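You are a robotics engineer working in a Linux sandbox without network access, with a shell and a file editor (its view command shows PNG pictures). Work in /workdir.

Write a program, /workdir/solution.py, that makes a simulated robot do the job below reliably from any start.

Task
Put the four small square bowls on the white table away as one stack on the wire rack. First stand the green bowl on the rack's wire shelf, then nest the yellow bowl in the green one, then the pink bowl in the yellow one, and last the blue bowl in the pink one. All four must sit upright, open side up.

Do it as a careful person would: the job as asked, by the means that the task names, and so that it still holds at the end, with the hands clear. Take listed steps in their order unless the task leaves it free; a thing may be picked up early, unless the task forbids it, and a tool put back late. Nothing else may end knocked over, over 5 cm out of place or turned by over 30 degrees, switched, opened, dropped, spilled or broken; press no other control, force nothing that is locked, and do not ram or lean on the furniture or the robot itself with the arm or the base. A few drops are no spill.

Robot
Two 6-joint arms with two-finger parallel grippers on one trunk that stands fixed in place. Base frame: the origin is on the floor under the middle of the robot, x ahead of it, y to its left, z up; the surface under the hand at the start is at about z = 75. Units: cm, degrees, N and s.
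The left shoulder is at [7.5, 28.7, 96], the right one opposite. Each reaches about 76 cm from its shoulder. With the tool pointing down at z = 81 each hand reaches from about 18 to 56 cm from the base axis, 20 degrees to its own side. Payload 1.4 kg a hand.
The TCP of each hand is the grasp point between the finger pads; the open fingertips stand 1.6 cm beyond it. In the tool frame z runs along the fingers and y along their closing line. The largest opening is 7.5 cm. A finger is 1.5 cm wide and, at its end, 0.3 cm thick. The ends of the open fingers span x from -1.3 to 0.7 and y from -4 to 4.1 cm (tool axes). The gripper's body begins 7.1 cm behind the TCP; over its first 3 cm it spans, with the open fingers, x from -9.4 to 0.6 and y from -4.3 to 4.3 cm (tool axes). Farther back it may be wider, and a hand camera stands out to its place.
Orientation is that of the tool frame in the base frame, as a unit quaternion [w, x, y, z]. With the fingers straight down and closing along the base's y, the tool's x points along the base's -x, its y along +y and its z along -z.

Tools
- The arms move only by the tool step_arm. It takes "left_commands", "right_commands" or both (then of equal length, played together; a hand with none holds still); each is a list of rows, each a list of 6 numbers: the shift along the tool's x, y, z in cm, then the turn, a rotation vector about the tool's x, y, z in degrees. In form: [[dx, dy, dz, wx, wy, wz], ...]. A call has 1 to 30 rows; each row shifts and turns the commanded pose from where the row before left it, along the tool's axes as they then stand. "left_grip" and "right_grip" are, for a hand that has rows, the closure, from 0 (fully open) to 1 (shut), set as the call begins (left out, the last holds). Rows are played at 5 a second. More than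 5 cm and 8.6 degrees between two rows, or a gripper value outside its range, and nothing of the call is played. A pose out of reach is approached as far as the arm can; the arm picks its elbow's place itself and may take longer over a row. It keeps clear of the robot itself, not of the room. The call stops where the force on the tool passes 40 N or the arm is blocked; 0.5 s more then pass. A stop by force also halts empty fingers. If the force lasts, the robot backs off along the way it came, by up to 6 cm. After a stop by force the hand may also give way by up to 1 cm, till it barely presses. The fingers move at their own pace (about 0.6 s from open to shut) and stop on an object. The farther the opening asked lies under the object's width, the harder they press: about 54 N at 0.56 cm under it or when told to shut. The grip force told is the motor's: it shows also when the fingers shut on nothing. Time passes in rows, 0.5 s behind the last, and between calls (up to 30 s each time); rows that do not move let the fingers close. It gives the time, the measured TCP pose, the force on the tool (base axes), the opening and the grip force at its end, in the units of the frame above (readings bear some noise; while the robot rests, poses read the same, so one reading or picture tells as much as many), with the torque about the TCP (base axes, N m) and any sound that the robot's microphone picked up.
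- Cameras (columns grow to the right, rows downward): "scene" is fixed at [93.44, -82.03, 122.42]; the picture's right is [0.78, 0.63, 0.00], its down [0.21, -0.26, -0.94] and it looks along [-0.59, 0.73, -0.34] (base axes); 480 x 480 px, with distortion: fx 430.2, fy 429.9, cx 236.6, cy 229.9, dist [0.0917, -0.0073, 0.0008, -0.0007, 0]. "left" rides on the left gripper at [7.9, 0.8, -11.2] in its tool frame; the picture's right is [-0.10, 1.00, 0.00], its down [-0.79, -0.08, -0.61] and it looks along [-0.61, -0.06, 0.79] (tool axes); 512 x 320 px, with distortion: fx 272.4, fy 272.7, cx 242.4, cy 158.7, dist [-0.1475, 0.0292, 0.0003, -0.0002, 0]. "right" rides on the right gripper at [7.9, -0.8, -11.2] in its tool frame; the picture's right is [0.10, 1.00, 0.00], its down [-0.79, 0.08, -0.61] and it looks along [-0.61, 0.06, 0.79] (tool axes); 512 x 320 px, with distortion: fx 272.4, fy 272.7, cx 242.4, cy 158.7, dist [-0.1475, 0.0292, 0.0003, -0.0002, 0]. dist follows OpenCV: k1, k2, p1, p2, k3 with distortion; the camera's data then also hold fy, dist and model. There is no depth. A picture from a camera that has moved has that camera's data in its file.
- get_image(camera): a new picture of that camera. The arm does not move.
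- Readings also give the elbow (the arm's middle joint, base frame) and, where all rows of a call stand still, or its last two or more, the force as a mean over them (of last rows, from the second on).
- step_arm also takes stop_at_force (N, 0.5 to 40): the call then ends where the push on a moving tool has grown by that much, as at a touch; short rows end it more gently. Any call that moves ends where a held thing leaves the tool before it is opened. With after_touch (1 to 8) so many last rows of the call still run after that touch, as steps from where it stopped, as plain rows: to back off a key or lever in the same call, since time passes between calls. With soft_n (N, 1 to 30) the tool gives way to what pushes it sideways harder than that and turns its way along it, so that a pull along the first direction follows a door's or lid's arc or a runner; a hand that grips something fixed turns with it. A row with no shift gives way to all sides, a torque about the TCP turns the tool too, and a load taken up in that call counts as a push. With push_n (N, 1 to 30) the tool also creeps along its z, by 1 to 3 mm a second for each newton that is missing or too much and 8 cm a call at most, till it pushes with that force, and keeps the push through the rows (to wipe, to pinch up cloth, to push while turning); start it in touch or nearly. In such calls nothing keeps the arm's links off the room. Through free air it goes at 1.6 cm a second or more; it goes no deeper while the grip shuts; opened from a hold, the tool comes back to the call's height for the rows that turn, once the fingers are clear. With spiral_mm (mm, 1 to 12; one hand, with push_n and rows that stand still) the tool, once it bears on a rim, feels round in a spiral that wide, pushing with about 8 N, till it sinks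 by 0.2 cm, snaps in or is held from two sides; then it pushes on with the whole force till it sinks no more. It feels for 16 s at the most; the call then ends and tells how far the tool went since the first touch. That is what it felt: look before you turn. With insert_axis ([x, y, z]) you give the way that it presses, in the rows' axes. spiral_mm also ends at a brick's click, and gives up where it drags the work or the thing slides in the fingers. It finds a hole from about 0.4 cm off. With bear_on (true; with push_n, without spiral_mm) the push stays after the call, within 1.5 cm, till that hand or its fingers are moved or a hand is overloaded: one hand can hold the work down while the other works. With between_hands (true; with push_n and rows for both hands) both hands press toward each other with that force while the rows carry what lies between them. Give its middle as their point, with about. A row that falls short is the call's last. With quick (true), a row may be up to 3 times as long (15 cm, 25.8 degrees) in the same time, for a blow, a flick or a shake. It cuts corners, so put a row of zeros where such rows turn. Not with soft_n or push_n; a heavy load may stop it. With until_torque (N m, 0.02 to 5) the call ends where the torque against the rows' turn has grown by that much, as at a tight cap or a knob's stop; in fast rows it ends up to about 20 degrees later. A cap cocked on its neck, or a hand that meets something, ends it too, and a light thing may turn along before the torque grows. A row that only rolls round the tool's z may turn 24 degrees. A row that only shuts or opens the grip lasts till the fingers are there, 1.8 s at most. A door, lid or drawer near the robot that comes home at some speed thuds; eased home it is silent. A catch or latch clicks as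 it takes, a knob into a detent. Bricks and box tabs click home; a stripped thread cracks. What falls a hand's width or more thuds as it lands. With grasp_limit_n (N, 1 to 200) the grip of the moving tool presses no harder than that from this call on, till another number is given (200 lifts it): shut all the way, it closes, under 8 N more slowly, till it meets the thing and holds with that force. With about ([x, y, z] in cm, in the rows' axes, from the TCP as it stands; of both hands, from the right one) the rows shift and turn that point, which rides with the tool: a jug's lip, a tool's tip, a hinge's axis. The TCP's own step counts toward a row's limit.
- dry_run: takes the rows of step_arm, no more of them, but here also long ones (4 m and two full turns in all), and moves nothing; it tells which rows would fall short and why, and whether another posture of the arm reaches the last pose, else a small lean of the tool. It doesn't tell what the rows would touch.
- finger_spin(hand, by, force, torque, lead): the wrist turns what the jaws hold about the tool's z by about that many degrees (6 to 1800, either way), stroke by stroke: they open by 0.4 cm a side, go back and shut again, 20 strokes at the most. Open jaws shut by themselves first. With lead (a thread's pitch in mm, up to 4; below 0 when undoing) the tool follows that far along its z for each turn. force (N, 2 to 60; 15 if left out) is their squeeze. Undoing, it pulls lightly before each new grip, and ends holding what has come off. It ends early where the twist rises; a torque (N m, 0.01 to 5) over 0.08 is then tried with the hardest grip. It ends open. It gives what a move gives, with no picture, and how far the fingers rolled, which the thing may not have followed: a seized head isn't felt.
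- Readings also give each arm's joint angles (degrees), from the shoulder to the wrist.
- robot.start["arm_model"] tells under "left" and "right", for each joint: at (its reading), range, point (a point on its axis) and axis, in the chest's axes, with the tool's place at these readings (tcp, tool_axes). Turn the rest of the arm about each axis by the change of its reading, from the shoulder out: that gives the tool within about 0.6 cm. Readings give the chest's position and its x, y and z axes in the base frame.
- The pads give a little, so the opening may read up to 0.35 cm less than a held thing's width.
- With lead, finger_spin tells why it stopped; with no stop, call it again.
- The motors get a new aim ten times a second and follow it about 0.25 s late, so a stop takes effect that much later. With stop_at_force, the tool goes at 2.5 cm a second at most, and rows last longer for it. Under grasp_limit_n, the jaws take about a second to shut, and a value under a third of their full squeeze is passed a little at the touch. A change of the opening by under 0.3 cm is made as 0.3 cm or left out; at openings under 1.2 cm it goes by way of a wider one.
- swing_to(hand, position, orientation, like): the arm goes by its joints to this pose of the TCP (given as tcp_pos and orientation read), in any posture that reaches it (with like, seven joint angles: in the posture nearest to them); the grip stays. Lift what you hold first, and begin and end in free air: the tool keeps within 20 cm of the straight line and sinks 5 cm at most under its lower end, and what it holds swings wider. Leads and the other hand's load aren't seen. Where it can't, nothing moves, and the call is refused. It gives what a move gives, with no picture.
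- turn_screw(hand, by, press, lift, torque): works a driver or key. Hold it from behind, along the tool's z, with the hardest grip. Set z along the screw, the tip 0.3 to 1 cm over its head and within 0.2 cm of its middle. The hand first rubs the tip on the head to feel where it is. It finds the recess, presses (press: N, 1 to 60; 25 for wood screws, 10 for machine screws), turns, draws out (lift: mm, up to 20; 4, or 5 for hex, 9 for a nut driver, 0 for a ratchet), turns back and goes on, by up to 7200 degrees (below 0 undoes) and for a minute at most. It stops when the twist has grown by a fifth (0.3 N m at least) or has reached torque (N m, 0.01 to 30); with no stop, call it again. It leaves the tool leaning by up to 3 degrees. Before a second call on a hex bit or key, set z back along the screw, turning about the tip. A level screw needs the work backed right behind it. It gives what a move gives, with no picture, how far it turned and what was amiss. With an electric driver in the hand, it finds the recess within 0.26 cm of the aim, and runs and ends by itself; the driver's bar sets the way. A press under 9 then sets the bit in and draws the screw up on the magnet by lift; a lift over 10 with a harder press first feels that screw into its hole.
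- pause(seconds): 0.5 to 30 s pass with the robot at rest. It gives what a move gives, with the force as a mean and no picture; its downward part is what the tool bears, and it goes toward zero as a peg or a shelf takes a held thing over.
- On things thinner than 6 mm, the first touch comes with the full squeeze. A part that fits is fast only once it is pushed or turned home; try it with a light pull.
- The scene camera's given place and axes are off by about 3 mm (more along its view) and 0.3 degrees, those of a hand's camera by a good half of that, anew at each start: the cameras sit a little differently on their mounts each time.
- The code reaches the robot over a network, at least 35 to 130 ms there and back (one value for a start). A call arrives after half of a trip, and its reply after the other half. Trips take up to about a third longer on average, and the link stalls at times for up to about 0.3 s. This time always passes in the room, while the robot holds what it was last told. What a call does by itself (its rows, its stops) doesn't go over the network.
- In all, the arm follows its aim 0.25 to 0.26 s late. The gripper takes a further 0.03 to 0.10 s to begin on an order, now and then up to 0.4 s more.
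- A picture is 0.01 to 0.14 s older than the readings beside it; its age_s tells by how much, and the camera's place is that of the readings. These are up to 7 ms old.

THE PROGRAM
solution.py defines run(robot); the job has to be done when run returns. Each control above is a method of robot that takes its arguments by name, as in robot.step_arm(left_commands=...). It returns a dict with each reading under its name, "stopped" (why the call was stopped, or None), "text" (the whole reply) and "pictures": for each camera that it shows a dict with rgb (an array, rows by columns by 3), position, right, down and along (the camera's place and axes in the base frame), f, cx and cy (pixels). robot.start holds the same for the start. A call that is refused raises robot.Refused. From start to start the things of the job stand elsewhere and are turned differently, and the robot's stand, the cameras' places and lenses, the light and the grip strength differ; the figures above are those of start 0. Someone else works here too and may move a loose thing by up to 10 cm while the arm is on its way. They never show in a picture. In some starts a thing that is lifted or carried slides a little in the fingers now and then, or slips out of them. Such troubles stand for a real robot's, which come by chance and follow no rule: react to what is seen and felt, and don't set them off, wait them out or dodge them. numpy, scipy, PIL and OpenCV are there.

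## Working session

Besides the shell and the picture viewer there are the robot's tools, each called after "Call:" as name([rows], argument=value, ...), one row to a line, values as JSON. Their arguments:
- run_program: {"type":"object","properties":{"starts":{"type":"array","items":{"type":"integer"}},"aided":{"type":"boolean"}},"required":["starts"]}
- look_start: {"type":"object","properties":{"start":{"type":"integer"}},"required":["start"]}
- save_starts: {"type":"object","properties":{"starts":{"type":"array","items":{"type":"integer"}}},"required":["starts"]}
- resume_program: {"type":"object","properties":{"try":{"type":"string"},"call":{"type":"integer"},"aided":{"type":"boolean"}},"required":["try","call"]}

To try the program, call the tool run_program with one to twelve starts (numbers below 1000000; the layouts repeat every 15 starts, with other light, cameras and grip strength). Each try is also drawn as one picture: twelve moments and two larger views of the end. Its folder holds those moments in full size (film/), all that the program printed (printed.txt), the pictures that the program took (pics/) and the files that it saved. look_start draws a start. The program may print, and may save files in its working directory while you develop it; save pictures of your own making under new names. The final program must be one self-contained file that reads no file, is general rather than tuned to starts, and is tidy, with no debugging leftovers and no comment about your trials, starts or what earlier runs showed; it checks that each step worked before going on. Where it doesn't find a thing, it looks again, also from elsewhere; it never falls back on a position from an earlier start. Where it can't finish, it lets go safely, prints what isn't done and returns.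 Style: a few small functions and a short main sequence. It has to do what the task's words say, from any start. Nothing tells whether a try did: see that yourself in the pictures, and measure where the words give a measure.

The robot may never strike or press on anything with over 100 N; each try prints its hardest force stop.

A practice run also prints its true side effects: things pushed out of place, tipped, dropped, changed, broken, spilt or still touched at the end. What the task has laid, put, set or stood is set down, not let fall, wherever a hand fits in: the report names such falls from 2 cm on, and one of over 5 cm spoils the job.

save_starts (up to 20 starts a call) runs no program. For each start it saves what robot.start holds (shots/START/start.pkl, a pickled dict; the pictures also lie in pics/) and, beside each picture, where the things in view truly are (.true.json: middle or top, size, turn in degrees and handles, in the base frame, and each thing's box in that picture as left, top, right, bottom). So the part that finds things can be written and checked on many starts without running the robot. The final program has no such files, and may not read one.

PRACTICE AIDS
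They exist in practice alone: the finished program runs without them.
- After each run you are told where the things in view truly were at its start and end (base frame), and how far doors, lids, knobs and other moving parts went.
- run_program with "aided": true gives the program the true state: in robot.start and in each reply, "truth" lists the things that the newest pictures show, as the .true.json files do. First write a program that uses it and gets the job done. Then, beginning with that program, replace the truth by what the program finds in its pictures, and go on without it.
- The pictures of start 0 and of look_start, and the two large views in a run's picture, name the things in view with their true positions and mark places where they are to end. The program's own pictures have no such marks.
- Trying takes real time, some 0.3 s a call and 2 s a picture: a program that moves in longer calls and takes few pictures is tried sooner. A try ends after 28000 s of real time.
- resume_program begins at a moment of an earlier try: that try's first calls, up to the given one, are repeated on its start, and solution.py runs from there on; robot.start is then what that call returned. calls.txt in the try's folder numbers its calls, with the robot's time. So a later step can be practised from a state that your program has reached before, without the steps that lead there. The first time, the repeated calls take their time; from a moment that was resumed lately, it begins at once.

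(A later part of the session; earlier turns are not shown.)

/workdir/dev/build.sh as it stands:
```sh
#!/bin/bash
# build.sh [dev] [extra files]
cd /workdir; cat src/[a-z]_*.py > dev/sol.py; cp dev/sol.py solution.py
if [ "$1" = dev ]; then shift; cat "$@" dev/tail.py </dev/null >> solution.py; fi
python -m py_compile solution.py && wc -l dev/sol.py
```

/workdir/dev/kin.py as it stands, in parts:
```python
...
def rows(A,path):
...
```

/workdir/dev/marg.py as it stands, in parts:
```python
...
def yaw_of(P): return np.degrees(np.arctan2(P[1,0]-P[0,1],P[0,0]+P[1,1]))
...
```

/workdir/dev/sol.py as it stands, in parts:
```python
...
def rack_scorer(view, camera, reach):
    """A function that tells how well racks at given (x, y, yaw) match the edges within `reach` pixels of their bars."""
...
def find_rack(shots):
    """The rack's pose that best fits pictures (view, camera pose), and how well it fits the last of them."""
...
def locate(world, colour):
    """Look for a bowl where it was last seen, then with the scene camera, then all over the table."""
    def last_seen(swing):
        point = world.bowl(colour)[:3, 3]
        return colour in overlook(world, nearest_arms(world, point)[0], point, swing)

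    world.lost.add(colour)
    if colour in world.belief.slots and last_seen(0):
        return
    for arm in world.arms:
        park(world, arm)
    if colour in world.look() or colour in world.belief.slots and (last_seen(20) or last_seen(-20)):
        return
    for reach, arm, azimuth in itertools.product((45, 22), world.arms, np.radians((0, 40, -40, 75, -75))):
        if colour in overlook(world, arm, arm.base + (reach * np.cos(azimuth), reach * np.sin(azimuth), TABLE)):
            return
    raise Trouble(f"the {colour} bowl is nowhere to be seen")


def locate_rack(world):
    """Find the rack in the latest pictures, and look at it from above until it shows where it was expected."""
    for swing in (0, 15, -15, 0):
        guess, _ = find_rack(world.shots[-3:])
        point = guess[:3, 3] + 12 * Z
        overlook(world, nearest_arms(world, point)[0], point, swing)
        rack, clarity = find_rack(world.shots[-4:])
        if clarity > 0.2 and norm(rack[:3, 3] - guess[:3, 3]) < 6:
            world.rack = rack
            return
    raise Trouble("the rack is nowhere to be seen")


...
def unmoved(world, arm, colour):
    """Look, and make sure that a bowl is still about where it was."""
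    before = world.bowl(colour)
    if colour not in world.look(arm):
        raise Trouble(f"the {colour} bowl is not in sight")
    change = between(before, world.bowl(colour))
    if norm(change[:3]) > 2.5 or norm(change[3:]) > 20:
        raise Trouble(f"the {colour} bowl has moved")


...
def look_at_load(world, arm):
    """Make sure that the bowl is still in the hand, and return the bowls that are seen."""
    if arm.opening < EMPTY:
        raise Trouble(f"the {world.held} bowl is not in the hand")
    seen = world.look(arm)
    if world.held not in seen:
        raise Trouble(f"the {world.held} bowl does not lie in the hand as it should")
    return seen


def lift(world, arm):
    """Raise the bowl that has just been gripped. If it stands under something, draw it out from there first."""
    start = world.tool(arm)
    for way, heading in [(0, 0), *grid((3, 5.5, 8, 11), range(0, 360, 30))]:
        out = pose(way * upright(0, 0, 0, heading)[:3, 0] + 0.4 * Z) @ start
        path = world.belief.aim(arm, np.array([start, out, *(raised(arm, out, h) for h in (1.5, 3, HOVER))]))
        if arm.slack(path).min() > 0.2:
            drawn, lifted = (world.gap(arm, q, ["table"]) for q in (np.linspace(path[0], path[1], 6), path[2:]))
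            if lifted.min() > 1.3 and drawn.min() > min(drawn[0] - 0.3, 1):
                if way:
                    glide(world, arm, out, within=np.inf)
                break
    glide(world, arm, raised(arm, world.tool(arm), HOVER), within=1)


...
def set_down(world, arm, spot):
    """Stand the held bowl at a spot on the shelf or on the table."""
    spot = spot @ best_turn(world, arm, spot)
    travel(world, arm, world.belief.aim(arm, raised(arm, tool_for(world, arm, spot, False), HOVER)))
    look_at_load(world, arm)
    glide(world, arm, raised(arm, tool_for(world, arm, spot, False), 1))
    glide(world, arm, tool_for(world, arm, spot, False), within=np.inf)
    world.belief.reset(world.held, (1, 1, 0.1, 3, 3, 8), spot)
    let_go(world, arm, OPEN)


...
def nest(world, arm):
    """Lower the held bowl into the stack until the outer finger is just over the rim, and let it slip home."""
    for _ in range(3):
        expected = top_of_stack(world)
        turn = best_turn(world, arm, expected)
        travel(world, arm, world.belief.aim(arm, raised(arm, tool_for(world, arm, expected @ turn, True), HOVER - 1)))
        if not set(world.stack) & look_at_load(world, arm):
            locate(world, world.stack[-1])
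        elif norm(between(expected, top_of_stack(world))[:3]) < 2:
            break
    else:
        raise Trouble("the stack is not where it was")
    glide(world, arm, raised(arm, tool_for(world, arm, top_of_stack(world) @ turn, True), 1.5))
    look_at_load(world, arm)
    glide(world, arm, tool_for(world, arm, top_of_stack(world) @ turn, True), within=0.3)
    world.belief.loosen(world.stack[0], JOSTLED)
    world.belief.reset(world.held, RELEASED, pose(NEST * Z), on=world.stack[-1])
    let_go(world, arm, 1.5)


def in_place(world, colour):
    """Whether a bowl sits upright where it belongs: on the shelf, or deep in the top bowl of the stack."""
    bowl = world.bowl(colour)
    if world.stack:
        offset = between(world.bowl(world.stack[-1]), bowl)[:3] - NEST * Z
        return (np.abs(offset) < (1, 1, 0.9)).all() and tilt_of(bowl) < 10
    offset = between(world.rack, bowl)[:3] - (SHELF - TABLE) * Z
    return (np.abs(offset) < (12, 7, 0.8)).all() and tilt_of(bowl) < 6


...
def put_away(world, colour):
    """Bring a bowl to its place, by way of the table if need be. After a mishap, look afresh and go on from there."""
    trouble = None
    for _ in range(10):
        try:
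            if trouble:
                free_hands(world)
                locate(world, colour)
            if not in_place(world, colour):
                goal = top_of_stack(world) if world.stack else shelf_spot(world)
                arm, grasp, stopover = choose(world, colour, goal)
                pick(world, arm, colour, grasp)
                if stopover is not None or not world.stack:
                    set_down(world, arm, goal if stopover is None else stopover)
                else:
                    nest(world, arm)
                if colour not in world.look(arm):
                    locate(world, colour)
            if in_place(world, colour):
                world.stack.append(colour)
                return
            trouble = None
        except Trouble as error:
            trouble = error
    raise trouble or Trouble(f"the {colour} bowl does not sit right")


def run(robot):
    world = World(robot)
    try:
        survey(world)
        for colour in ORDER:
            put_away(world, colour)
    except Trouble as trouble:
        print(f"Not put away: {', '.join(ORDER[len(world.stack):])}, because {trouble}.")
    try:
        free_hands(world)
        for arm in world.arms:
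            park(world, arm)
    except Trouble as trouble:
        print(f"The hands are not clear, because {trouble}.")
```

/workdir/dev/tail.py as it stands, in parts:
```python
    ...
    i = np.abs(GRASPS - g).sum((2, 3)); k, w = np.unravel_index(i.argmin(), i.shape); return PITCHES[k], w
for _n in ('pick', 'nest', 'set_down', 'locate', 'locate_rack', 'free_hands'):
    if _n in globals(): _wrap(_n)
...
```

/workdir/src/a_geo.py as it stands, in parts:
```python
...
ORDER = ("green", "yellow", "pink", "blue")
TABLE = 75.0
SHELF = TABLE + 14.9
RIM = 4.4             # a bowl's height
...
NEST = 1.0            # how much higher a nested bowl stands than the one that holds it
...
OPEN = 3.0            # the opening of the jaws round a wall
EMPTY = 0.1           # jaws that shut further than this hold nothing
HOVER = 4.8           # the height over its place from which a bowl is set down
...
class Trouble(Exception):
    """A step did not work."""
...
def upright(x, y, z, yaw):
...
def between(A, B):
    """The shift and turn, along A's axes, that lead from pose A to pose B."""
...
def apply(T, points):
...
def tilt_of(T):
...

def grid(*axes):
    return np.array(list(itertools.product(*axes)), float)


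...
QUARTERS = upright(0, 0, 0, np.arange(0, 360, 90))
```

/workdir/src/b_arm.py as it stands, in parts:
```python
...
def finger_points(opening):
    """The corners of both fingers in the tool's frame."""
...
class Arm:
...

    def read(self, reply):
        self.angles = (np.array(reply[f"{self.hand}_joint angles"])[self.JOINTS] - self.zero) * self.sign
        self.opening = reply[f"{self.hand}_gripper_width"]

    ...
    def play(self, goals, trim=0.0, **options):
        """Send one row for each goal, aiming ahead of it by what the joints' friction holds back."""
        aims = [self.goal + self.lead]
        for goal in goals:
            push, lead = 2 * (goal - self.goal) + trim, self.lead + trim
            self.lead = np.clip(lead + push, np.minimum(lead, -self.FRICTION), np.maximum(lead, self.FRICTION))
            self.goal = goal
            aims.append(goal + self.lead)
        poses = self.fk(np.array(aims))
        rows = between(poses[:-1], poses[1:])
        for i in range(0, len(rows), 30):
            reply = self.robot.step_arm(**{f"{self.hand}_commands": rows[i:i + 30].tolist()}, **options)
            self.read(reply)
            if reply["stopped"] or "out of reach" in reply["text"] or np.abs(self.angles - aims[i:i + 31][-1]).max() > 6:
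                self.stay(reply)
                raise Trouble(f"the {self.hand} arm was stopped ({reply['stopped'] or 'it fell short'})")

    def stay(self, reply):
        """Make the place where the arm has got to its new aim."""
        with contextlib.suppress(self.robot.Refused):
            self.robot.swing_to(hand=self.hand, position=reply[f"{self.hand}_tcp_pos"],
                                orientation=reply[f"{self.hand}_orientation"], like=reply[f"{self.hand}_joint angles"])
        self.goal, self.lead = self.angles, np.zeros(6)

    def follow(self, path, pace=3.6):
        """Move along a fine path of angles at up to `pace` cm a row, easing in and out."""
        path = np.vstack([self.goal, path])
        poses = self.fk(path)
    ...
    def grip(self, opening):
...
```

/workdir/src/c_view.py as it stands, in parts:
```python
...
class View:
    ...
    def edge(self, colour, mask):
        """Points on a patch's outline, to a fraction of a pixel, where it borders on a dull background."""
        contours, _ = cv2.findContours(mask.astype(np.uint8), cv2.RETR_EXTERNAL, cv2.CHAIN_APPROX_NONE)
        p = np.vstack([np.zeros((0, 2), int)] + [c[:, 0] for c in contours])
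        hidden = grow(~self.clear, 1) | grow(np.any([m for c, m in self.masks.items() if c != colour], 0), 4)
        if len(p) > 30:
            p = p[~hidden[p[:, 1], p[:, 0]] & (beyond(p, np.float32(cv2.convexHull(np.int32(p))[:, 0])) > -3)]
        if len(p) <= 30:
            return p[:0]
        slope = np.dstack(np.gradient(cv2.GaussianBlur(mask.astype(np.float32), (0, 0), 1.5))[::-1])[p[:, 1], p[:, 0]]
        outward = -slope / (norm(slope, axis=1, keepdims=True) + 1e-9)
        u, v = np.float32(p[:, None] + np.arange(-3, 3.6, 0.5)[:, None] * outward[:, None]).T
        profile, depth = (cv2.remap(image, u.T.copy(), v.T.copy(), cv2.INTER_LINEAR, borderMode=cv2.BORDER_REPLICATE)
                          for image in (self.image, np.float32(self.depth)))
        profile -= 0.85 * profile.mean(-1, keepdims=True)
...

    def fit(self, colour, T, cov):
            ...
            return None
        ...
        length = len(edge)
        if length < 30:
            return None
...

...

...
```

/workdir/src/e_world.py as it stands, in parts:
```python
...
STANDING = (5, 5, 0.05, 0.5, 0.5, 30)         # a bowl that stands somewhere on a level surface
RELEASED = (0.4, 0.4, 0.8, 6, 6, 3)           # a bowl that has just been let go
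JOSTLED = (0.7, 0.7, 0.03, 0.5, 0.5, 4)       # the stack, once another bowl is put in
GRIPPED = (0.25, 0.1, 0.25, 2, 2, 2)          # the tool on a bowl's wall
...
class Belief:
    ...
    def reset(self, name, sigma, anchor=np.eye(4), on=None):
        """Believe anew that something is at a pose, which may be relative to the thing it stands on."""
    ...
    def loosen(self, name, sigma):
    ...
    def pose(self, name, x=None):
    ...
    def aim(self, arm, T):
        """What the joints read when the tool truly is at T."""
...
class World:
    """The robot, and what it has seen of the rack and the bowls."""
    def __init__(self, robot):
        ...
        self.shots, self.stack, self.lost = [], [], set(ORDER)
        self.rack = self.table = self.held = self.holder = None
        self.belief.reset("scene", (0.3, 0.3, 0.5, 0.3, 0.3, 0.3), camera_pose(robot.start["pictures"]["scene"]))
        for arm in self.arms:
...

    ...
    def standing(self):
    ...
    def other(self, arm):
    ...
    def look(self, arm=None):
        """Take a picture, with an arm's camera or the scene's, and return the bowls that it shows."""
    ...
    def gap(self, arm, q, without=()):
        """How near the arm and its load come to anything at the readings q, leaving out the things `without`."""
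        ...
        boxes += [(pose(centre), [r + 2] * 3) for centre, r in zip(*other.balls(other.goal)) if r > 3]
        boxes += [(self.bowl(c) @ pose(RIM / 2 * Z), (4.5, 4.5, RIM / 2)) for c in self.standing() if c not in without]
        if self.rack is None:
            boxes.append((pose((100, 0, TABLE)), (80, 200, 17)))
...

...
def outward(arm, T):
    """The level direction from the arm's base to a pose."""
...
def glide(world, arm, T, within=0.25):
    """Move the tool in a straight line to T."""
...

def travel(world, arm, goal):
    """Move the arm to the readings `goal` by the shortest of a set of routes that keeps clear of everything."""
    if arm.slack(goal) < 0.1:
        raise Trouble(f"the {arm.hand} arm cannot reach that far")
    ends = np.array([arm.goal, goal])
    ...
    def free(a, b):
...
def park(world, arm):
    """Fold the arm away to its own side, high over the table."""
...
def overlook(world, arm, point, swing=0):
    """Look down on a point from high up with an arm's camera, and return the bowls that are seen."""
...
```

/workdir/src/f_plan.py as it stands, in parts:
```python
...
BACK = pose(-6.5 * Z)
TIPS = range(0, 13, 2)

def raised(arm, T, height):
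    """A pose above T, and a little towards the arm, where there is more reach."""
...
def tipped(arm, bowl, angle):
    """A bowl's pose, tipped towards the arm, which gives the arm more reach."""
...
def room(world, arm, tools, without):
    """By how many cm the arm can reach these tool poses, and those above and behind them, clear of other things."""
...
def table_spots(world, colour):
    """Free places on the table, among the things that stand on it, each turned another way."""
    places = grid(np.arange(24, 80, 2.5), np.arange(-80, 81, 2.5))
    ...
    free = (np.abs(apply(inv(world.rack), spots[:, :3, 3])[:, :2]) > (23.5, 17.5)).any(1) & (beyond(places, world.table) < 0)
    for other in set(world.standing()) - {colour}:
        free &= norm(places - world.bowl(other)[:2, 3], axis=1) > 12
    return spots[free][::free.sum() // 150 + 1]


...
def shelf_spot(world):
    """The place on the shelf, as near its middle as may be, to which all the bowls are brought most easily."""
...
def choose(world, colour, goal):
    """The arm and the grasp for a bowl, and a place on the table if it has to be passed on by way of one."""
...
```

```bash
cd /workdir && cp -r src src_v2 && python - <<'EOF'
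import re
def sub(path, old, new):
    s = open(path).read(); assert s.count(old) == 1, (path, old, s.count(old)); open(path, 'w').write(s.replace(old, new))

# --- arm: refused calls
sub('src/b_arm.py', '''    def read(self, reply):
        self.angles =''', '''    def read(self, reply):
        self.reply = reply
        self.angles =''')
sub('src/b_arm.py', '''        for i in range(0, len(rows), 30):
            reply = self.robot.step_arm(**{f"{self.hand}_commands": rows[i:i + 30].tolist()}, **options)
            self.read(reply)
            if reply["stopped"] or "out of reach" in reply["text"] or np.abs(self.angles - aims[i:i + 31][-1]).max() > 6:
                self.stay(reply)
                raise Trouble(f"the {self.hand} arm was stopped ({reply['stopped'] or 'it fell short'})")

    def stay(self, reply):
        """Make the place where the arm has got to its new aim."""
        with contextlib.suppress(self.robot.Refused):
            self.robot.swing_to(hand=self.hand, position=reply[f"{self.hand}_tcp_pos"],
                                orientation=reply[f"{self.hand}_orientation"], like=reply[f"{self.hand}_joint angles"])
        self.goal, self.lead = self.angles, np.zeros(6)
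''', '''        for i in range(0, len(rows), 30):
            try:
                self.read(self.robot.step_arm(**{f"{self.hand}_commands": rows[i:i + 30].tolist()}, **options))
            except self.robot.Refused as refusal:
                self.give_up(refusal)
            short = "out of reach" in self.reply["text"] or np.abs(self.angles - aims[i:i + 31][-1]).max() > 6
            if short or self.reply["stopped"]:
                self.give_up(self.reply["stopped"] or "it fell short")

    def give_up(self, reason):
        """Make the place where the arm has got to its new aim, and report why it got no farther."""
        position, orientation, joints = (self.reply[f"{self.hand}_{name}"] for name in ("tcp_pos", "orientation", "joint angles"))
        with contextlib.suppress(self.robot.Refused):
            self.robot.swing_to(hand=self.hand, position=position, orientation=orientation, like=joints)
        self.goal, self.lead = self.angles, np.zeros(6)
        raise Trouble(f"the {self.hand} arm was stopped ({reason})")
''')
sub('src/a_geo.py', '''def grid(*axes):''', '''def yaw_of(T):
    return np.degrees(np.arctan2(T[1, 0], T[0, 0]))


def grid(*axes):''')
sub('src/c_view.py', 'if length < 30:', 'if length < 20:')
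sub('src/c_view.py', '''        if len(p) > 30:
            p = p[~hidden''', '''        if len(p) > 20:
            p = p[~hidden''')
sub('src/c_view.py', 'if len(p) <= 30:', 'if len(p) <= 20:')
sub('src/e_world.py', '''        self.rack = self.table = self.held = self.holder = None
''', '''        self.rack = self.held = self.holder = None
        self.table = np.zeros((0, 2))    # the outline of the part of the table that things were seen to stand on
''')
sub('src/f_plan.py', '''    for other in set(world.standing()) - {colour}:
        free &= norm(places - world.bowl(other)[:2, 3], axis=1) > 12
    return spots[free][::free.sum() // 150 + 1]
''', '''    for other in set(world.standing()) - {colour}:
        free &= norm(places - world.bowl(other)[:2, 3], axis=1) > 12
    return np.concatenate([spots[free][::free.sum() // 150 + 1], world.bowl(colour)[None]])
''')
sub('src/f_plan.py', '''"""Free places on the table, among the things that stand on it, each turned another way."""''',
 '''"""Free places for a bowl: some among the things on the table, each turned another way, and where it last stood."""''')
EOF
cat > src/g_main.py <<'EOF'


# ---------------------------------------------------------------- looking for things

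def nearest_arms(world, point):
    return sorted(world.arms, key=lambda arm: norm(point - arm.base))


def locate(world, colour):
    """Look for a bowl where it was last seen, then with the scene camera, then all over the table."""
    def last_seen(swing):
        point = world.bowl(colour)[:3, 3]
        return colour in overlook(world, nearest_arms(world, point)[0], point, swing)

    world.lost.add(colour)
    if colour in world.belief.slots and last_seen(0):
        return
    for arm in world.arms:
        park(world, arm)
    if colour in world.look() or colour in world.belief.slots and (last_seen(20) or last_seen(-20)):
        return
    for reach, arm, azimuth in itertools.product((45, 22), world.arms, np.radians((0, 40, -40, 75, -75))):
        if colour in overlook(world, arm, arm.base + (reach * np.cos(azimuth), reach * np.sin(azimuth), TABLE)):
            return
    raise Trouble(f"the {colour} bowl is nowhere to be seen")


def locate_rack(world):
    """Find the rack in the latest pictures, and look at it from above until it shows where it was expected."""
    for swing in (0, 15, -15, 0):
        guess, _ = find_rack(world.shots[-3:])
        point = guess[:3, 3] + 12 * Z
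        overlook(world, nearest_arms(world, point)[0], point, swing)
        rack, clarity = find_rack(world.shots[-4:])
        if clarity > 0.2 and norm(rack[:3, 3] - guess[:3, 3]) < 6:
            world.rack = rack
            return
    raise Trouble("the rack is nowhere to be seen")


def survey(world):
    """Find the rack, the top of the stack and the other bowls afresh."""
    world.lost = set(ORDER) - set(world.stack[:-1])
    for arm in world.arms:
        park(world, arm)
    world.look()
    middle = np.mean([world.bowl(c)[:3, 3] for c in world.standing()] or [(45, 0, TABLE)], 0)
    for arm in nearest_arms(world, middle)[::-1]:
        overlook(world, arm, (middle + (50, np.clip(middle[1], -30, 30), TABLE)) / 2)
    locate_rack(world)
    for colour in ORDER:
        if colour in world.lost:
            locate(world, colour)
    feet = [*apply(world.rack, grid((-16, 16), (-10, 10), [0]))[:, :2], *(world.bowl(c)[:2, 3] for c in ORDER)]
    world.table = cv2.convexHull(np.float32([*world.table, *feet]))[:, 0].astype(float)


def check_rack(world):
    """Make sure that the rack is still where it was; look closer if the scene camera casts doubt on that."""
    world.look()
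    before, steps = world.rack, grid(np.arange(-12, 12.1, 0.5), np.arange(-12, 12.1, 0.5), np.arange(-16, 17, 4))
    scores = rack_scorer(*world.shots[-1], 1)(steps + (*before[:2, 3], yaw_of(before)))
    if scores.max() - scores[norm(steps / (2.5, 2.5, 10), axis=1) < 1].max() > 0.05:
        del world.shots[:-1]
        locate_rack(world)
        if norm(world.rack[:3, 3] - before[:3, 3]) > 2.5 or abs(world.rack[:3, 0] @ before[:3, 1]) > 0.15:
            raise Trouble("the rack has moved")


def check_bowl(world, arm, colour):
    """Make sure that a bowl is still about where it was."""
    before = world.bowl(colour)
    if colour not in world.look(arm):
        raise Trouble(f"the {colour} bowl is not in sight")
    change = between(before, world.bowl(colour))
    if norm(change[:3]) > 2.5 or norm(change[3:]) > 20:
        raise Trouble(f"the {colour} bowl has moved")


def check_load(world, arm):
    """Make sure that the bowl is still in the hand, and return the bowls that are seen."""
    if arm.opening < EMPTY:
        raise Trouble(f"the {world.held} bowl is not in the hand")
    seen = world.look(arm)
    if world.held not in seen:
        raise Trouble(f"the {world.held} bowl does not lie in the hand as it should")
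    return seen


def check_stack(world, arm):
    """With a bowl held over the stack, make sure that the stack is there; look from the side if the bowl hides it."""
    expected, hover = top_of_stack(world), world.tool(arm)
    if not set(world.stack) & check_load(world, arm):
        aside = (hover @ inv(world.belief.pose("grasp")) - hover)[:3, 3] * (2, 2, 0) - 6 * outward(arm, hover)
        travel(world, arm, pose(aside + Z) @ hover)
        if not set(world.stack) & check_load(world, arm):
            raise Trouble("the stack is not in sight")
        travel(world, arm, hover)
    if norm(between(expected, top_of_stack(world))[:3]) > 3:
        raise Trouble("the stack has moved")


def in_place(world, colour):
    """Whether a bowl sits upright where it belongs: on the shelf, or deep in the top bowl of the stack."""
    bowl = world.bowl(colour)
    if world.stack:
        offset = between(world.bowl(world.stack[-1]), bowl)[:3] - NEST * Z
        return (np.abs(offset) < (1, 1, 0.9)).all() and tilt_of(bowl) < 10
    offset = between(world.rack, bowl)[:3] - (SHELF - TABLE) * Z
    return (np.abs(offset) < (12, 7, 0.8)).all() and tilt_of(bowl) < 6


# ---------------------------------------------------------------- taking and leaving a bowl

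def lift(world, arm):
    """Raise the bowl that has just been gripped. If it stands under something, draw it out from there first."""
    start = world.tool(arm)
    for way, heading in [(0, 0), *grid((3, 5.5, 8, 11), range(0, 360, 30))]:
        out = pose(way * upright(0, 0, 0, heading)[:3, 0] + 0.4 * Z) @ start
        path = world.belief.aim(arm, np.array([start, out, *(raised(arm, out, h) for h in (1.5, 3, HOVER))]))
        if arm.slack(path).min() > 0.2:
            drawn, lifted = (world.gap(arm, q, ["table"]) for q in (np.linspace(path[0], path[1], 6), path[2:]))
            if lifted.min() > 1.3 and drawn.min() > min(drawn[0] - 0.3, 1):
                if way:
                    glide(world, arm, out, within=np.inf)
                break
    glide(world, arm, raised(arm, world.tool(arm), HOVER), within=1)


def pick(world, arm, colour, grasp):
    """Bring the fingers round a bowl's wall, looking on the way, then grip and lift it."""
    park(world, world.other(arm))
    travel(world, arm, world.bowl(colour) @ grasp @ BACK)
    check_bowl(world, arm, colour)
    glide(world, arm, world.bowl(colour) @ grasp)
    check_bowl(world, arm, colour)
    if norm(between(world.belief.tool(arm, arm.angles), world.bowl(colour) @ grasp)[:3]) > 0.3:
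        glide(world, arm, world.bowl(colour) @ grasp)
    arm.grip(0)
    world.held, world.holder = colour, arm
    world.belief.reset("grasp", GRIPPED, grasp)
    lift(world, arm)
    check_load(world, arm)


def let_go(world, arm, opening):
    """Open the fingers and draw them away, first up along the bowl's wall so that they don't drag it."""
    arm.grip(opening)
    world.held = world.holder = None
    tool = world.tool(arm)
    glide(world, arm, pose(2 * (Z - tool[2, 1] * tool[:3, 1])) @ tool, within=np.inf)
    glide(world, arm, tool @ BACK, within=1)
    arm.grip(OPEN)


def set_down(world, arm, spot, on_rack=False):
    """Stand the held bowl at a spot on the shelf or on the table."""
    spot = spot @ best_turn(world, arm, spot)
    travel(world, arm, raised(arm, release_pose(world, arm, spot), HOVER))
    if on_rack:
        check_rack(world)
        travel(world, arm, raised(arm, release_pose(world, arm, spot), HOVER))
    check_load(world, arm)
    glide(world, arm, raised(arm, release_pose(world, arm, spot), 1))
    glide(world, arm, release_pose(world, arm, spot), within=np.inf)
    world.belief.reset(world.held, SET_DOWN, spot)
    let_go(world, arm, OPEN)


def nest(world, arm):
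    """Lower the held bowl into the stack until the outer finger is just over the rim, and let it slip home."""
    def over_stack(height):
        return raised(arm, release_pose(world, arm, top_of_stack(world) @ turn, nesting=True), height)

    turn = best_turn(world, arm, top_of_stack(world))
    travel(world, arm, over_stack(HOVER - 1))
    check_stack(world, arm)
    glide(world, arm, over_stack(1.5))
    check_load(world, arm)
    glide(world, arm, over_stack(0), within=0.5)
    world.belief.loosen(world.stack[0], JOSTLED)
    world.belief.reset(world.held, RELEASED, pose(NEST * Z), on=world.stack[-1])
    let_go(world, arm, OPEN / 2)


def free_hands(world):
    """Put down what is still held, and draw the open fingers back from whatever they are at."""
    arm = world.holder
    if arm and arm.opening > EMPTY:
        spots = table_spots(world, world.held)
        spare = room(world, arm, spots[:, None] @ QUARTERS @ world.belief.pose("grasp"), [world.held]).max(1)
        set_down(world, arm, spots[np.argmax(spare - norm(spots[:, :2, 3] - world.tool(arm)[:2, 3], axis=1) / 40)])
    world.held = world.holder = None
    for arm in world.arms:
        arm.grip(OPEN)
        if world.gap(arm, arm.goal) < 1.5:
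            glide(world, arm, world.tool(arm) @ BACK, within=1)


# ---------------------------------------------------------------- the job

def carry(world, colour):
    """Carry a bowl to its place, or to a spot on the table from which that is reached, and see where it ends up."""
    goal = top_of_stack(world) if world.stack else shelf_spot(world)
    arm, grasp, stopover = choose(world, colour, goal)
    pick(world, arm, colour, grasp)
    if stopover is not None:
        set_down(world, arm, stopover)
    elif world.stack:
        nest(world, arm)
    else:
        set_down(world, arm, goal, on_rack=True)
    if colour not in world.look(arm):
        locate(world, colour)


def put_away(world, colour):
    """Carry a bowl until it is in its place. After a mishap, free the hands, look afresh and go on from there."""
    troubles = []
    while len(troubles) < 6:
        try:
            if troubles:
                everything = world.holder or len(troubles) > 1
                free_hands(world)
                survey(world) if everything else locate(world, colour)
            for _ in range(4):
                if in_place(world, colour):
                    return world.stack.append(colour)
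                carry(world, colour)
            raise Trouble(f"the {colour} bowl does not sit right")
        except Trouble as trouble:
            troubles.append(trouble)
    raise troubles[-1]


def run(robot):
    world = World(robot)
    try:
        for arm in world.arms:
            tool = world.tool(arm)
            glide(world, arm, pose(max(99 - tool[2, 3], 0) * Z) @ tool, within=np.inf)
            arm.grip(OPEN)
        survey(world)
        for colour in ORDER:
            put_away(world, colour)
    except Trouble as trouble:
        print(f"Not put away: {', '.join(ORDER[len(world.stack):])}, because {trouble}.")
    try:
        free_hands(world)
        for arm in world.arms:
            park(world, arm)
    except Trouble as trouble:
        print(f"The hands are not clear, because {trouble}.")
EOF
cat >> src/f_plan.py <<'EOF'


def top_of_stack(world):
    """Where a bowl comes to stand, upright, in the top one of the stack."""
    top = world.bowl(world.stack[-1])
    x, y, z = apply(top, (RIM * Z)[None])[0]
    return upright(x, y, z - RIM + NEST, yaw_of(top))


def best_turn(world, arm, goal):
    """Which of the four ways round the held bowl is best put at its goal."""
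    spare = [room(world, arm, tipped(arm, goal, tip) @ QUARTERS @ world.belief.pose("grasp"), ORDER) for tip in TIPS]
    return QUARTERS[np.mean(spare, 0).argmax()]


def release_pose(world, arm, goal, nesting=False):
    """The tool's pose for letting the held bowl go just over its goal, tipped a little where the reach needs it."""
    tools = pose(0.3 * Z) @ np.array([tipped(arm, goal, tip) for tip in TIPS]) @ world.belief.pose("grasp")
    if nesting:
        fingertips = apply(inv(world.bowl(world.stack[-1])) @ tools, np.vstack(finger_points(0)))[..., 2].min(1)
        tools[:, 2, 3] += np.maximum(RIM + 0.55 - fingertips, 0)
    slack = arm.slack(world.belief.aim(arm, np.array([tools, raised(arm, tools, HOVER - nesting)]))).min(0)
    if slack.max() < 0.3:
        raise Trouble("the place is out of reach with the bowl held like this")
    return tools[np.argmax(np.minimum(slack, 0.8) - 0.01 * TIPS)]
EOF
python - <<'EOF'
def sub(path, old, new):
    s = open(path).read(); assert s.count(old) == 1, (path, old, s.count(old)); open(path, 'w').write(s.replace(old, new))
import os; os.chdir('/workdir')
sub('src/f_plan.py', 'TIPS = range(0, 13, 2)', 'TIPS = np.arange(0, 13, 2)')
sub('src/e_world.py', 'RELEASED = (0.4, 0.4, 0.8, 6, 6, 3)           # a bowl that has just been let go\n',
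 'SET_DOWN = (1, 1, 0.1, 3, 3, 8)               # a bowl that has just been stood somewhere\nRELEASED = (0.4, 0.4, 0.8, 6, 6, 3)           # a bowl that has just been let go in the stack\n')
sub('src/e_world.py', '''def travel(world, arm, goal):
    """Move the arm to the readings `goal` by the shortest of a set of routes that keeps clear of everything."""
    if arm.slack(goal) < 0.1:''', '''def travel(world, arm, goal):
    """Move the arm to a tool pose, or to joint readings, by the shortest of a set of routes that keeps clear."""
    goal = world.belief.aim(arm, goal) if goal.ndim == 2 else goal
    if arm.slack(goal) < 0.1:''')
EOF
grep -l "TROUBLE" runs/*/log.txt | while read f; do echo $f $(grep -m3 -E "TROUBLE" $f | tr '\n' ';'); done; cat dev/res.py; cat dev/marg.py
```

```text
runs/005_start0/log.txt !! TROUBLE in place the pink bowl is no longer in the hand;
runs/008_start1/log.txt !! TROUBLE in place the stack is not where it was;
runs/008_start4/log.txt !! TROUBLE in pick the pink bowl has moved;!! TROUBLE in place the stack is not where it was;
runs/009_start12/log.txt !! TROUBLE in nest the yellow bowl does not lie in the hand as it should;
runs/009_start2/log.txt !! TROUBLE in pick the green bowl has moved;
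runs/009_start4/log.txt !! TROUBLE in pick the yellow bowl is not in sight;
runs/009_start6/log.txt !! TROUBLE in choose no grasp reaches both the bowl and its place;
runs/009_start7/log.txt !! TROUBLE in choose no grasp reaches both the bowl and its place;!! TROUBLE in pick the green bowl has moved;!! TROUBLE in choose no grasp reaches both the bowl and its place;
runs/009_start9/log.txt !! TROUBLE in pick the right arm was stopped (it fell short);!! TROUBLE in set_down the right arm was stopped (it fell short);!! TROUBLE in free_hands the right arm was stopped (it fell short);
runs/012_start47/log.txt !! TROUBLE in pick the pink bowl has moved;
runs/012_start48/log.txt !! TROUBLE in pick the yellow bowl has moved;
"""summary of runs: python dev/res.py 009"""
import sys,glob,re,pickle,numpy as np
for d in sorted(sum([glob.glob(f'runs/{a}_start*') for a in sys.argv[1:]],[]),key=lambda d:(d[:8],int(d.split('start')[1]))):
    try: txt=open(d+'/log.txt').read()
    except OSError: print(d,'no log'); continue
    ch=re.findall(r"<< choose \('(\w)\w+', \(array\(\[ *(-?\d)\., +(-?\d+)\.\]\), \S+\), (False|')",txt)
    ip=re.findall(r"<< in_place \(np.True_, (\[.*?\]), ([\d.]+)\)",txt)
    tr=re.findall(r"       truth (.*)",txt); sp=re.findall(r"<< shelf_spot .*', '\((\S+ \S+)",txt)
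    print(d[5:],' '.join(f"{h}{'+' if s=='1' else '-'}{p}{'' if r=='False' else 'R'}" for h,s,p,r in ch),'spot',sp[-1:],'| nest',[(eval(a)[2],float(b)) for a,b in ip],'| tilts',[t[2] for t in eval(tr[-1])] if tr else '')
    print('       ',open(d+'/printed.txt').read().strip()[-500:].replace('\n',' | '))
"""margins: python dev/marg.py 012"""
import sys,glob; sys.path.insert(0,'dev')
from show import *
np.set_printoptions(precision=1,suppress=True,linewidth=220)
def yaw_of(P): return np.degrees(np.arctan2(P[1,0]-P[0,1],P[0,0]+P[1,1]))
for d in sorted(sum([glob.glob(f'runs/{a}_start*') for a in sys.argv[1:]],[]),key=lambda d:(d[:8],int(d.split('start')[1]))):
    try: w,log=load_run(d[5:])
    except Exception as e: continue
    out=[]; slide=0
    for A,B in zip(log,log[1:]):
        T=lambda L:[t for t in L['truth'] or [] if t['name']=='square bowl']
        def true(L,c):
            m=(L['poses'][c]@[0,0,2.2,1])[:3]; t=min(T(L),key=lambda t:norm((t['centre']-m)*(1,1,3))); return t,m-t['centre'],(yaw_of(L['poses'][c])-t['yaw']+45)%90-45
        if not T(A) or not T(B): continue
        if A['held']:
            b=Belief(); b.__dict__=A['after']; i=np.abs(GRASPS-b.pose('grasp')).sum((2,3)); e=b.error('grasp'); slide=max(slide,norm(e[3:]))
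        if A['held'] and not B['held']:
            c=A['held']; h,eh,yh=true(A,c)
            if A['stack'] and A['poses'][c][2,3]>89:
                s,es,ys=true(A,A['stack'][0]); s2=true(B,A['stack'][0])[0]
                out.append(f"{c[0]} rel{eh-es} y{(h['yaw']-s['yaw']+45)%90-45:.0f} mv{norm(np.subtract(s2['centre'],s['centre'])):.1f}/{abs((s2['yaw']-s['yaw']+45)%90-45):.0f}")
            else:
                s2=true(B,c)[0]; out.append(f"{c[0]} ez{eh[2]:.1f} y{(s2['yaw']-h['yaw']+45)%90-45:.0f}")
    print(d[5:],'slide %.0f'%slide,' | '.join(out))
```

```bash
cd /workdir && python - <<'EOF'
def sub(path, old, new):
    s = open(path).read(); assert s.count(old) == 1, (path, old, s.count(old)); open(path, 'w').write(s.replace(old, new))
sub('src/g_main.py', '''def set_down(world, arm, spot, on_rack=False):
    """Stand the held bowl at a spot on the shelf or on the table."""
    spot = spot @ best_turn(world, arm, spot)
    travel(world, arm, raised(arm, release_pose(world, arm, spot), HOVER))
    if on_rack:
        check_rack(world)
        travel(world, arm, raised(arm, release_pose(world, arm, spot), HOVER))
    check_load(world, arm)
    glide(''', '''def bring_over(world, arm, spot):
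    """Carry the held bowl to just over a spot, and return the spot turned the way round that the bowl will stand."""
    spot = spot @ best_turn(world, arm, spot)
    travel(world, arm, raised(arm, release_pose(world, arm, spot), HOVER))
    return spot


def set_down(world, arm, spot):
    """Stand the held bowl at a spot on the shelf or on the table."""
    spot = bring_over(world, arm, spot)
    world.look(arm)
    glide(''')
sub('src/g_main.py', '''        set_down(world, arm, goal, on_rack=True)
''', '''        bring_over(world, arm, goal)
        check_rack(world)
        check_load(world, arm)
        set_down(world, arm, goal)
''')
sub('src/g_main.py', '''world.gap(arm, q, ["table"]) for q in''', '''world.gap(arm, q, ["table", *world.stack]) for q in''')
sub('src/g_main.py', '''    troubles = []
    while len(troubles) < 6:
        try:
            if troubles:
                everything = world.holder or len(troubles) > 1
                free_hands(world)
                survey(world) if everything else locate(world, colour)
            for _ in range(4):
                if in_place(world, colour):
                    return world.stack.append(colour)
                carry(world, colour)
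            raise Trouble(f"the {colour} bowl does not sit right")
        except Trouble as trouble:
            troubles.append(trouble)
    raise troubles[-1]
''', '''    for mishaps in range(6):
        try:
            if mishaps == 1 and not world.holder:
                free_hands(world)
                locate(world, colour)
            elif mishaps:
                free_hands(world)
                survey(world)
            for _ in range(3):
                if not in_place(world, colour):
                    carry(world, colour)
            if in_place(world, colour):
                world.stack.append(colour)
                return
            reason = "it does not sit right"
        except Trouble as trouble:
            reason = trouble
    raise Trouble(f"the {colour} bowl could not be put in its place: {reason}")
''')
sub('src/e_world.py', '''        boxes += [(self.bowl(c) @ pose(RIM / 2 * Z), (4.5, 4.5, RIM / 2)) for c in self.standing() if c not in without]
''', '''        for colour in set(self.standing()) - set(without):
            # Fingers may come closer to the stack, to take a bowl that has stuck in it.
            boxes.append((self.bowl(colour) @ pose((RIM / 2 - (colour in self.stack)) * Z), (4.5, 4.5, RIM / 2)))
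''')
sub('dev/tail.py', "('pick', 'nest', 'set_down', 'locate', 'locate_rack', 'free_hands')", "('pick', 'nest', 'set_down', 'locate', 'locate_rack', 'free_hands', 'survey', 'check_rack', 'bring_over', 'let_go')")
EOF
dev/build.sh dev
```

```text
1086 dev/sol.py
```

Call:
run_program(starts=[7,51,53,54,55,56,57,58], aided=true)

```text
start 7: the program ran to its end; ended at 11 s after 4 calls; force stops 0; side effects: none; picture: runs/013_start7/film.png
truly, at the start (base frame, cm): square bowl middle [66.7, -24.2, 77.2], turned 8.0 degrees; wire rack top [76.3, 6.6, 89.9], turned -90.0 degrees; square bowl middle [37.9, -0.5, 77.2], turned -15.0 degrees; green bowl top [66.7, -24.2, 75.4], turned 8.0 degrees; square bowl middle [52.2, 16.2, 77.2], turned -149.0 degrees; yellow bowl top [37.9, -0.5, 75.4], turned -15.0 degrees; square bowl middle [54.9, -10.8, 77.2], turned -110.0 degrees; pink bowl top [52.2, 16.2, 75.4], turned -149.0 degrees
truly, at the end (base frame, cm): square bowl middle [66.7, -24.2, 77.2], turned 8.0 degrees; wire rack top [76.3, 6.6, 89.9], turned -90.0 degrees; square bowl middle [37.9, -0.5, 77.2], turned -15.0 degrees; green bowl top [66.7, -24.2, 75.4], turned 8.0 degrees; square bowl middle [52.2, 16.2, 77.2], turned -149.0 degrees; yellow bowl top [37.9, -0.5, 75.4], turned -15.0 degrees; square bowl middle [54.9, -10.8, 77.2], turned -110.0 degrees; pink bowl top [52.2, 16.2, 75.4], turned -149.0 degrees
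Not put away: green, yellow, pink, blue, because the left arm cannot reach that far.
looks 0 cpu 0 t 11.2 [] 0

start 51: the program ran to its end; ended at 240 s after 120 calls; force stops 0; side effects: none; picture: runs/013_start51/film.png
truly, at the start (base frame, cm): square bowl middle [65.5, -31.8, 77.2], turned 150.0 degrees; wire rack top [73.0, 6.6, 89.9], turned -90.0 degrees; square bowl middle [32.2, 8.0, 77.2], turned 8.0 degrees; green bowl top [65.5, -31.8, 75.4], turned 150.0 degrees; square bowl middle [48.4, 18.1, 77.2], turned 141.0 degrees; yellow bowl top [32.2, 8.0, 75.4], turned 8.0 degrees; square bowl middle [48.1, -2.9, 77.2], turned 30.0 degrees; pink bowl top [48.4, 18.1, 75.4], turned 141.0 degrees
truly, at the end (base frame, cm): square bowl middle [69.3, 6.2, 92.1], turned 176.0 degrees; square bowl middle [69.3, 6.2, 93.1], turned 86.0 degrees; green bowl top [69.3, 6.2, 90.3], turned 176.0 degrees; square bowl middle [69.3, 6.2, 94.0], turned 176.0 degrees; yellow bowl top [69.3, 6.2, 91.3], turned 86.0 degrees; square bowl middle [69.3, 6.2, 95.0], turned 86.0 degrees; pink bowl top [69.3, 6.2, 92.3], turned 176.0 degrees
looks 34 cpu 53 t 240.1 [] 0

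start 53: the program ran to its end; ended at 9 s after 4 calls; force stops 0; side effects: none; picture: runs/013_start53/film.png
truly, at the start (base frame, cm): square bowl middle [71.5, -43.8, 77.2], turned -96.0 degrees; wire rack top [68.1, -8.9, 89.9], turned -90.0 degrees; square bowl middle [28.0, -7.3, 77.2], turned 75.0 degrees; square bowl middle [43.4, 3.0, 77.2], turned 73.0 degrees; yellow bowl top [28.0, -7.3, 75.4], turned 75.0 degrees; square bowl middle [44.9, -21.7, 77.2], turned 167.0 degrees; pink bowl top [43.4, 3.0, 75.4], turned 73.0 degrees; wire rack middle [68.3, -9.3, 83.5], turned -90.0 degrees
truly, at the end (base frame, cm): square bowl middle [71.5, -43.8, 77.2], turned -96.0 degrees; wire rack top [68.1, -8.9, 89.9], turned -90.0 degrees; square bowl middle [28.0, -7.3, 77.2], turned 75.0 degrees; green bowl top [71.5, -43.8, 75.4], turned -96.0 degrees; square bowl middle [43.4, 3.0, 77.2], turned 73.0 degrees; yellow bowl top [28.0, -7.3, 75.4], turned 75.0 degrees; square bowl middle [44.9, -21.7, 77.2], turned 167.0 degrees; pink bowl top [43.4, 3.0, 75.4], turned 73.0 degrees
Not put away: green, yellow, pink, blue, because the left arm cannot reach that far.
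looks 0 cpu 0 t 9.2 [] 0

start 54: the program ran to its end; ended at 341 s after 124 calls; force stops 0; side effects: none; picture: runs/013_start54/film.png
truly, at the start (base frame, cm): square bowl middle [20.4, -73.6, 77.2], turned -78.0 degrees; wire rack top [44.6, -51.7, 89.9], turned -135.0 degrees; square bowl middle [20.1, -22.6, 77.2], turned -63.0 degrees; green bowl top [20.4, -73.6, 75.4], turned -78.0 degrees; square bowl middle [40.7, -25.5, 77.2], turned 112.0 degrees; square bowl middle [17.3, -47.2, 77.2], turned -17.0 degrees; pink bowl top [40.7, -25.5, 75.4], turned 112.0 degrees; wire rack middle [44.5, -52.1, 83.5], turned -135.0 degrees
truly, at the end (base frame, cm): square bowl middle [44.8, -51.8, 92.1], turned -119.0 degrees; wire rack top [44.6, -51.7, 89.9], turned -135.0 degrees; square bowl middle [20.1, -22.6, 77.2], turned -63.0 degrees; green bowl top [44.8, -51.8, 90.3], turned -119.0 degrees; square bowl middle [40.7, -25.5, 77.2], turned 112.0 degrees; yellow bowl top [20.1, -22.6, 75.4], turned -63.0 degrees; square bowl middle [17.3, -47.2, 77.2], turned -17.0 degrees; pink bowl top [40.7, -25.5, 75.4], turned 112.0 degrees; wire rack middle [44.5, -52.1, 83.5], turned -135.0 degrees
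Not put away: yellow, pink, blue, because the yellow bowl could not be put in its place: the yellow bowl is not in sight.
looks 40 cpu 107 t 340.9 ['pick: the yellow bowl is not in sight'] 6

start 55: the program ran to its end; ended at 206 s after 110 calls; force stops 0; side effects: none; picture: runs/013_start55/film.png
truly, at the start (base frame, cm): square bowl middle [54.8, -39.4, 77.2], turned 46.0 degrees; wire rack top [70.8, -12.0, 89.9], turned -135.0 degrees; square bowl middle [42.4, 10.6, 77.2], turned -40.0 degrees; green bowl top [54.8, -39.4, 75.4], turned 46.0 degrees; square bowl middle [61.2, 9.9, 77.2], turned -10.0 degrees; yellow bowl top [42.4, 10.6, 75.4], turned -40.0 degrees; square bowl middle [51.5, -4.5, 77.2], turned 138.0 degrees; pink bowl top [61.2, 9.9, 75.4], turned -10.0 degrees
truly, at the end (base frame, cm): square bowl middle [65.0, -17.8, 92.1], turned 60.0 degrees; square bowl middle [65.0, -17.8, 93.1], turned -30.0 degrees; green bowl top [65.0, -17.8, 90.3], turned 60.0 degrees; square bowl middle [65.0, -17.8, 94.0], turned -30.0 degrees; yellow bowl top [65.0, -17.8, 91.3], turned -30.0 degrees; square bowl middle [65.0, -17.8, 95.0], turned 150.0 degrees; pink bowl top [65.0, -17.8, 92.3], turned -30.0 degrees
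looks 32 cpu 43 t 206.0 ['pick: the green bowl has moved'] 1

start 56: the program ran to its end; ended at 183 s after 99 calls; force stops 0; side effects: none; picture: runs/013_start56/film.png
truly, at the start (base frame, cm): square bowl middle [63.7, -37.9, 77.2], turned -74.0 degrees; wire rack top [73.1, -7.7, 89.9], turned -90.0 degrees; square bowl middle [33.0, -6.5, 77.2], turned -126.0 degrees; green bowl top [63.7, -37.9, 75.4], turned -74.0 degrees; square bowl middle [49.0, -3.5, 77.2], turned 25.0 degrees; yellow bowl top [33.0, -6.5, 75.4], turned -126.0 degrees; square bowl middle [53.0, -23.9, 77.2], turned -79.0 degrees; pink bowl top [49.0, -3.5, 75.4], turned 25.0 degrees
truly, at the end (base frame, cm): square bowl middle [69.2, -12.7, 92.1], turned -108.0 degrees; wire rack top [73.1, -7.7, 89.9], turned -90.0 degrees; square bowl middle [69.2, -12.7, 93.1], turned 162.0 degrees; green bowl top [69.2, -12.7, 90.3], turned -108.0 degrees; square bowl middle [69.2, -12.7, 94.0], turned -18.0 degrees; yellow bowl top [69.2, -12.7, 91.3], turned 162.0 degrees; square bowl middle [69.2, -12.7, 95.0], turned -108.0 degrees; pink bowl top [69.2, -12.7, 92.3], turned -18.0 degrees
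looks 29 cpu 35 t 183.1 [] 0

start 57: the program ran to its end; ended at 13 s after 5 calls; force stops 0; side effects: none; picture: runs/013_start57/film.png
truly, at the start (base frame, cm): square bowl middle [57.4, -11.2, 77.2], turned -39.0 degrees; wire rack top [68.1, 19.4, 89.9], turned -90.0 degrees; square bowl middle [30.7, 13.1, 77.2], turned 169.0 degrees; green bowl top [57.4, -11.2, 75.4], turned -39.0 degrees; square bowl middle [48.0, 24.7, 77.2], turned 19.0 degrees; yellow bowl top [30.7, 13.1, 75.4], turned 169.0 degrees; square bowl middle [50.0, 4.6, 77.2], turned 118.0 degrees; pink bowl top [48.0, 24.7, 75.4], turned 19.0 degrees; wire rack middle [68.3, 19.0, 83.5], turned -90.0 degrees
truly, at the end (base frame, cm): square bowl middle [57.4, -11.2, 77.2], turned -39.0 degrees; wire rack top [68.1, 19.4, 89.9], turned -90.0 degrees; square bowl middle [30.7, 13.1, 77.2], turned 169.0 degrees; green bowl top [57.4, -11.2, 75.4], turned -39.0 degrees; square bowl middle [48.0, 24.7, 77.2], turned 19.0 degrees; yellow bowl top [30.7, 13.1, 75.4], turned 169.0 degrees; square bowl middle [50.0, 4.6, 77.2], turned 118.0 degrees; pink bowl top [48.0, 24.7, 75.4], turned 19.0 degrees
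Not put away: green, yellow, pink, blue, because the left arm cannot reach that far.
looks 0 cpu 0 t 12.7 [] 0

start 58: the program ran to its end; ended at 204 s after 105 calls; force stops 0; side effects: none; picture: runs/013_start58/film.png
truly, at the start (base frame, cm): square bowl middle [69.4, -20.6, 77.2], turned 114.0 degrees; wire rack top [68.1, 11.6, 89.9], turned -90.0 degrees; square bowl middle [32.1, 11.9, 77.2], turned -178.0 degrees; green bowl top [69.4, -20.6, 75.4], turned 114.0 degrees; square bowl middle [45.4, 26.5, 77.2], turned -175.0 degrees; yellow bowl top [32.1, 11.9, 75.4], turned -178.0 degrees; square bowl middle [49.5, 6.0, 77.2], turned 30.0 degrees; pink bowl top [45.4, 26.5, 75.4], turned -175.0 degrees; wire rack middle [68.3, 11.2, 83.5], turned -90.0 degrees
truly, at the end (base frame, cm): square bowl middle [65.8, 6.4, 92.1], turned 90.0 degrees; wire rack top [68.1, 11.6, 89.9], turned -90.0 degrees; square bowl middle [65.8, 6.4, 93.1], turned -90.0 degrees; green bowl top [65.8, 6.4, 90.3], turned 90.0 degrees; square bowl middle [65.8, 6.4, 94.0], turned 180.0 degrees; yellow bowl top [65.8, 6.4, 91.3], turned -90.0 degrees; square bowl middle [65.8, 6.4, 95.0], turned 0.0 degrees; pink bowl top [65.8, 6.4, 92.3], turned 180.0 degrees
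looks 31 cpu 38 t 204.0 ['pick: the pink bowl has moved'] 1
```

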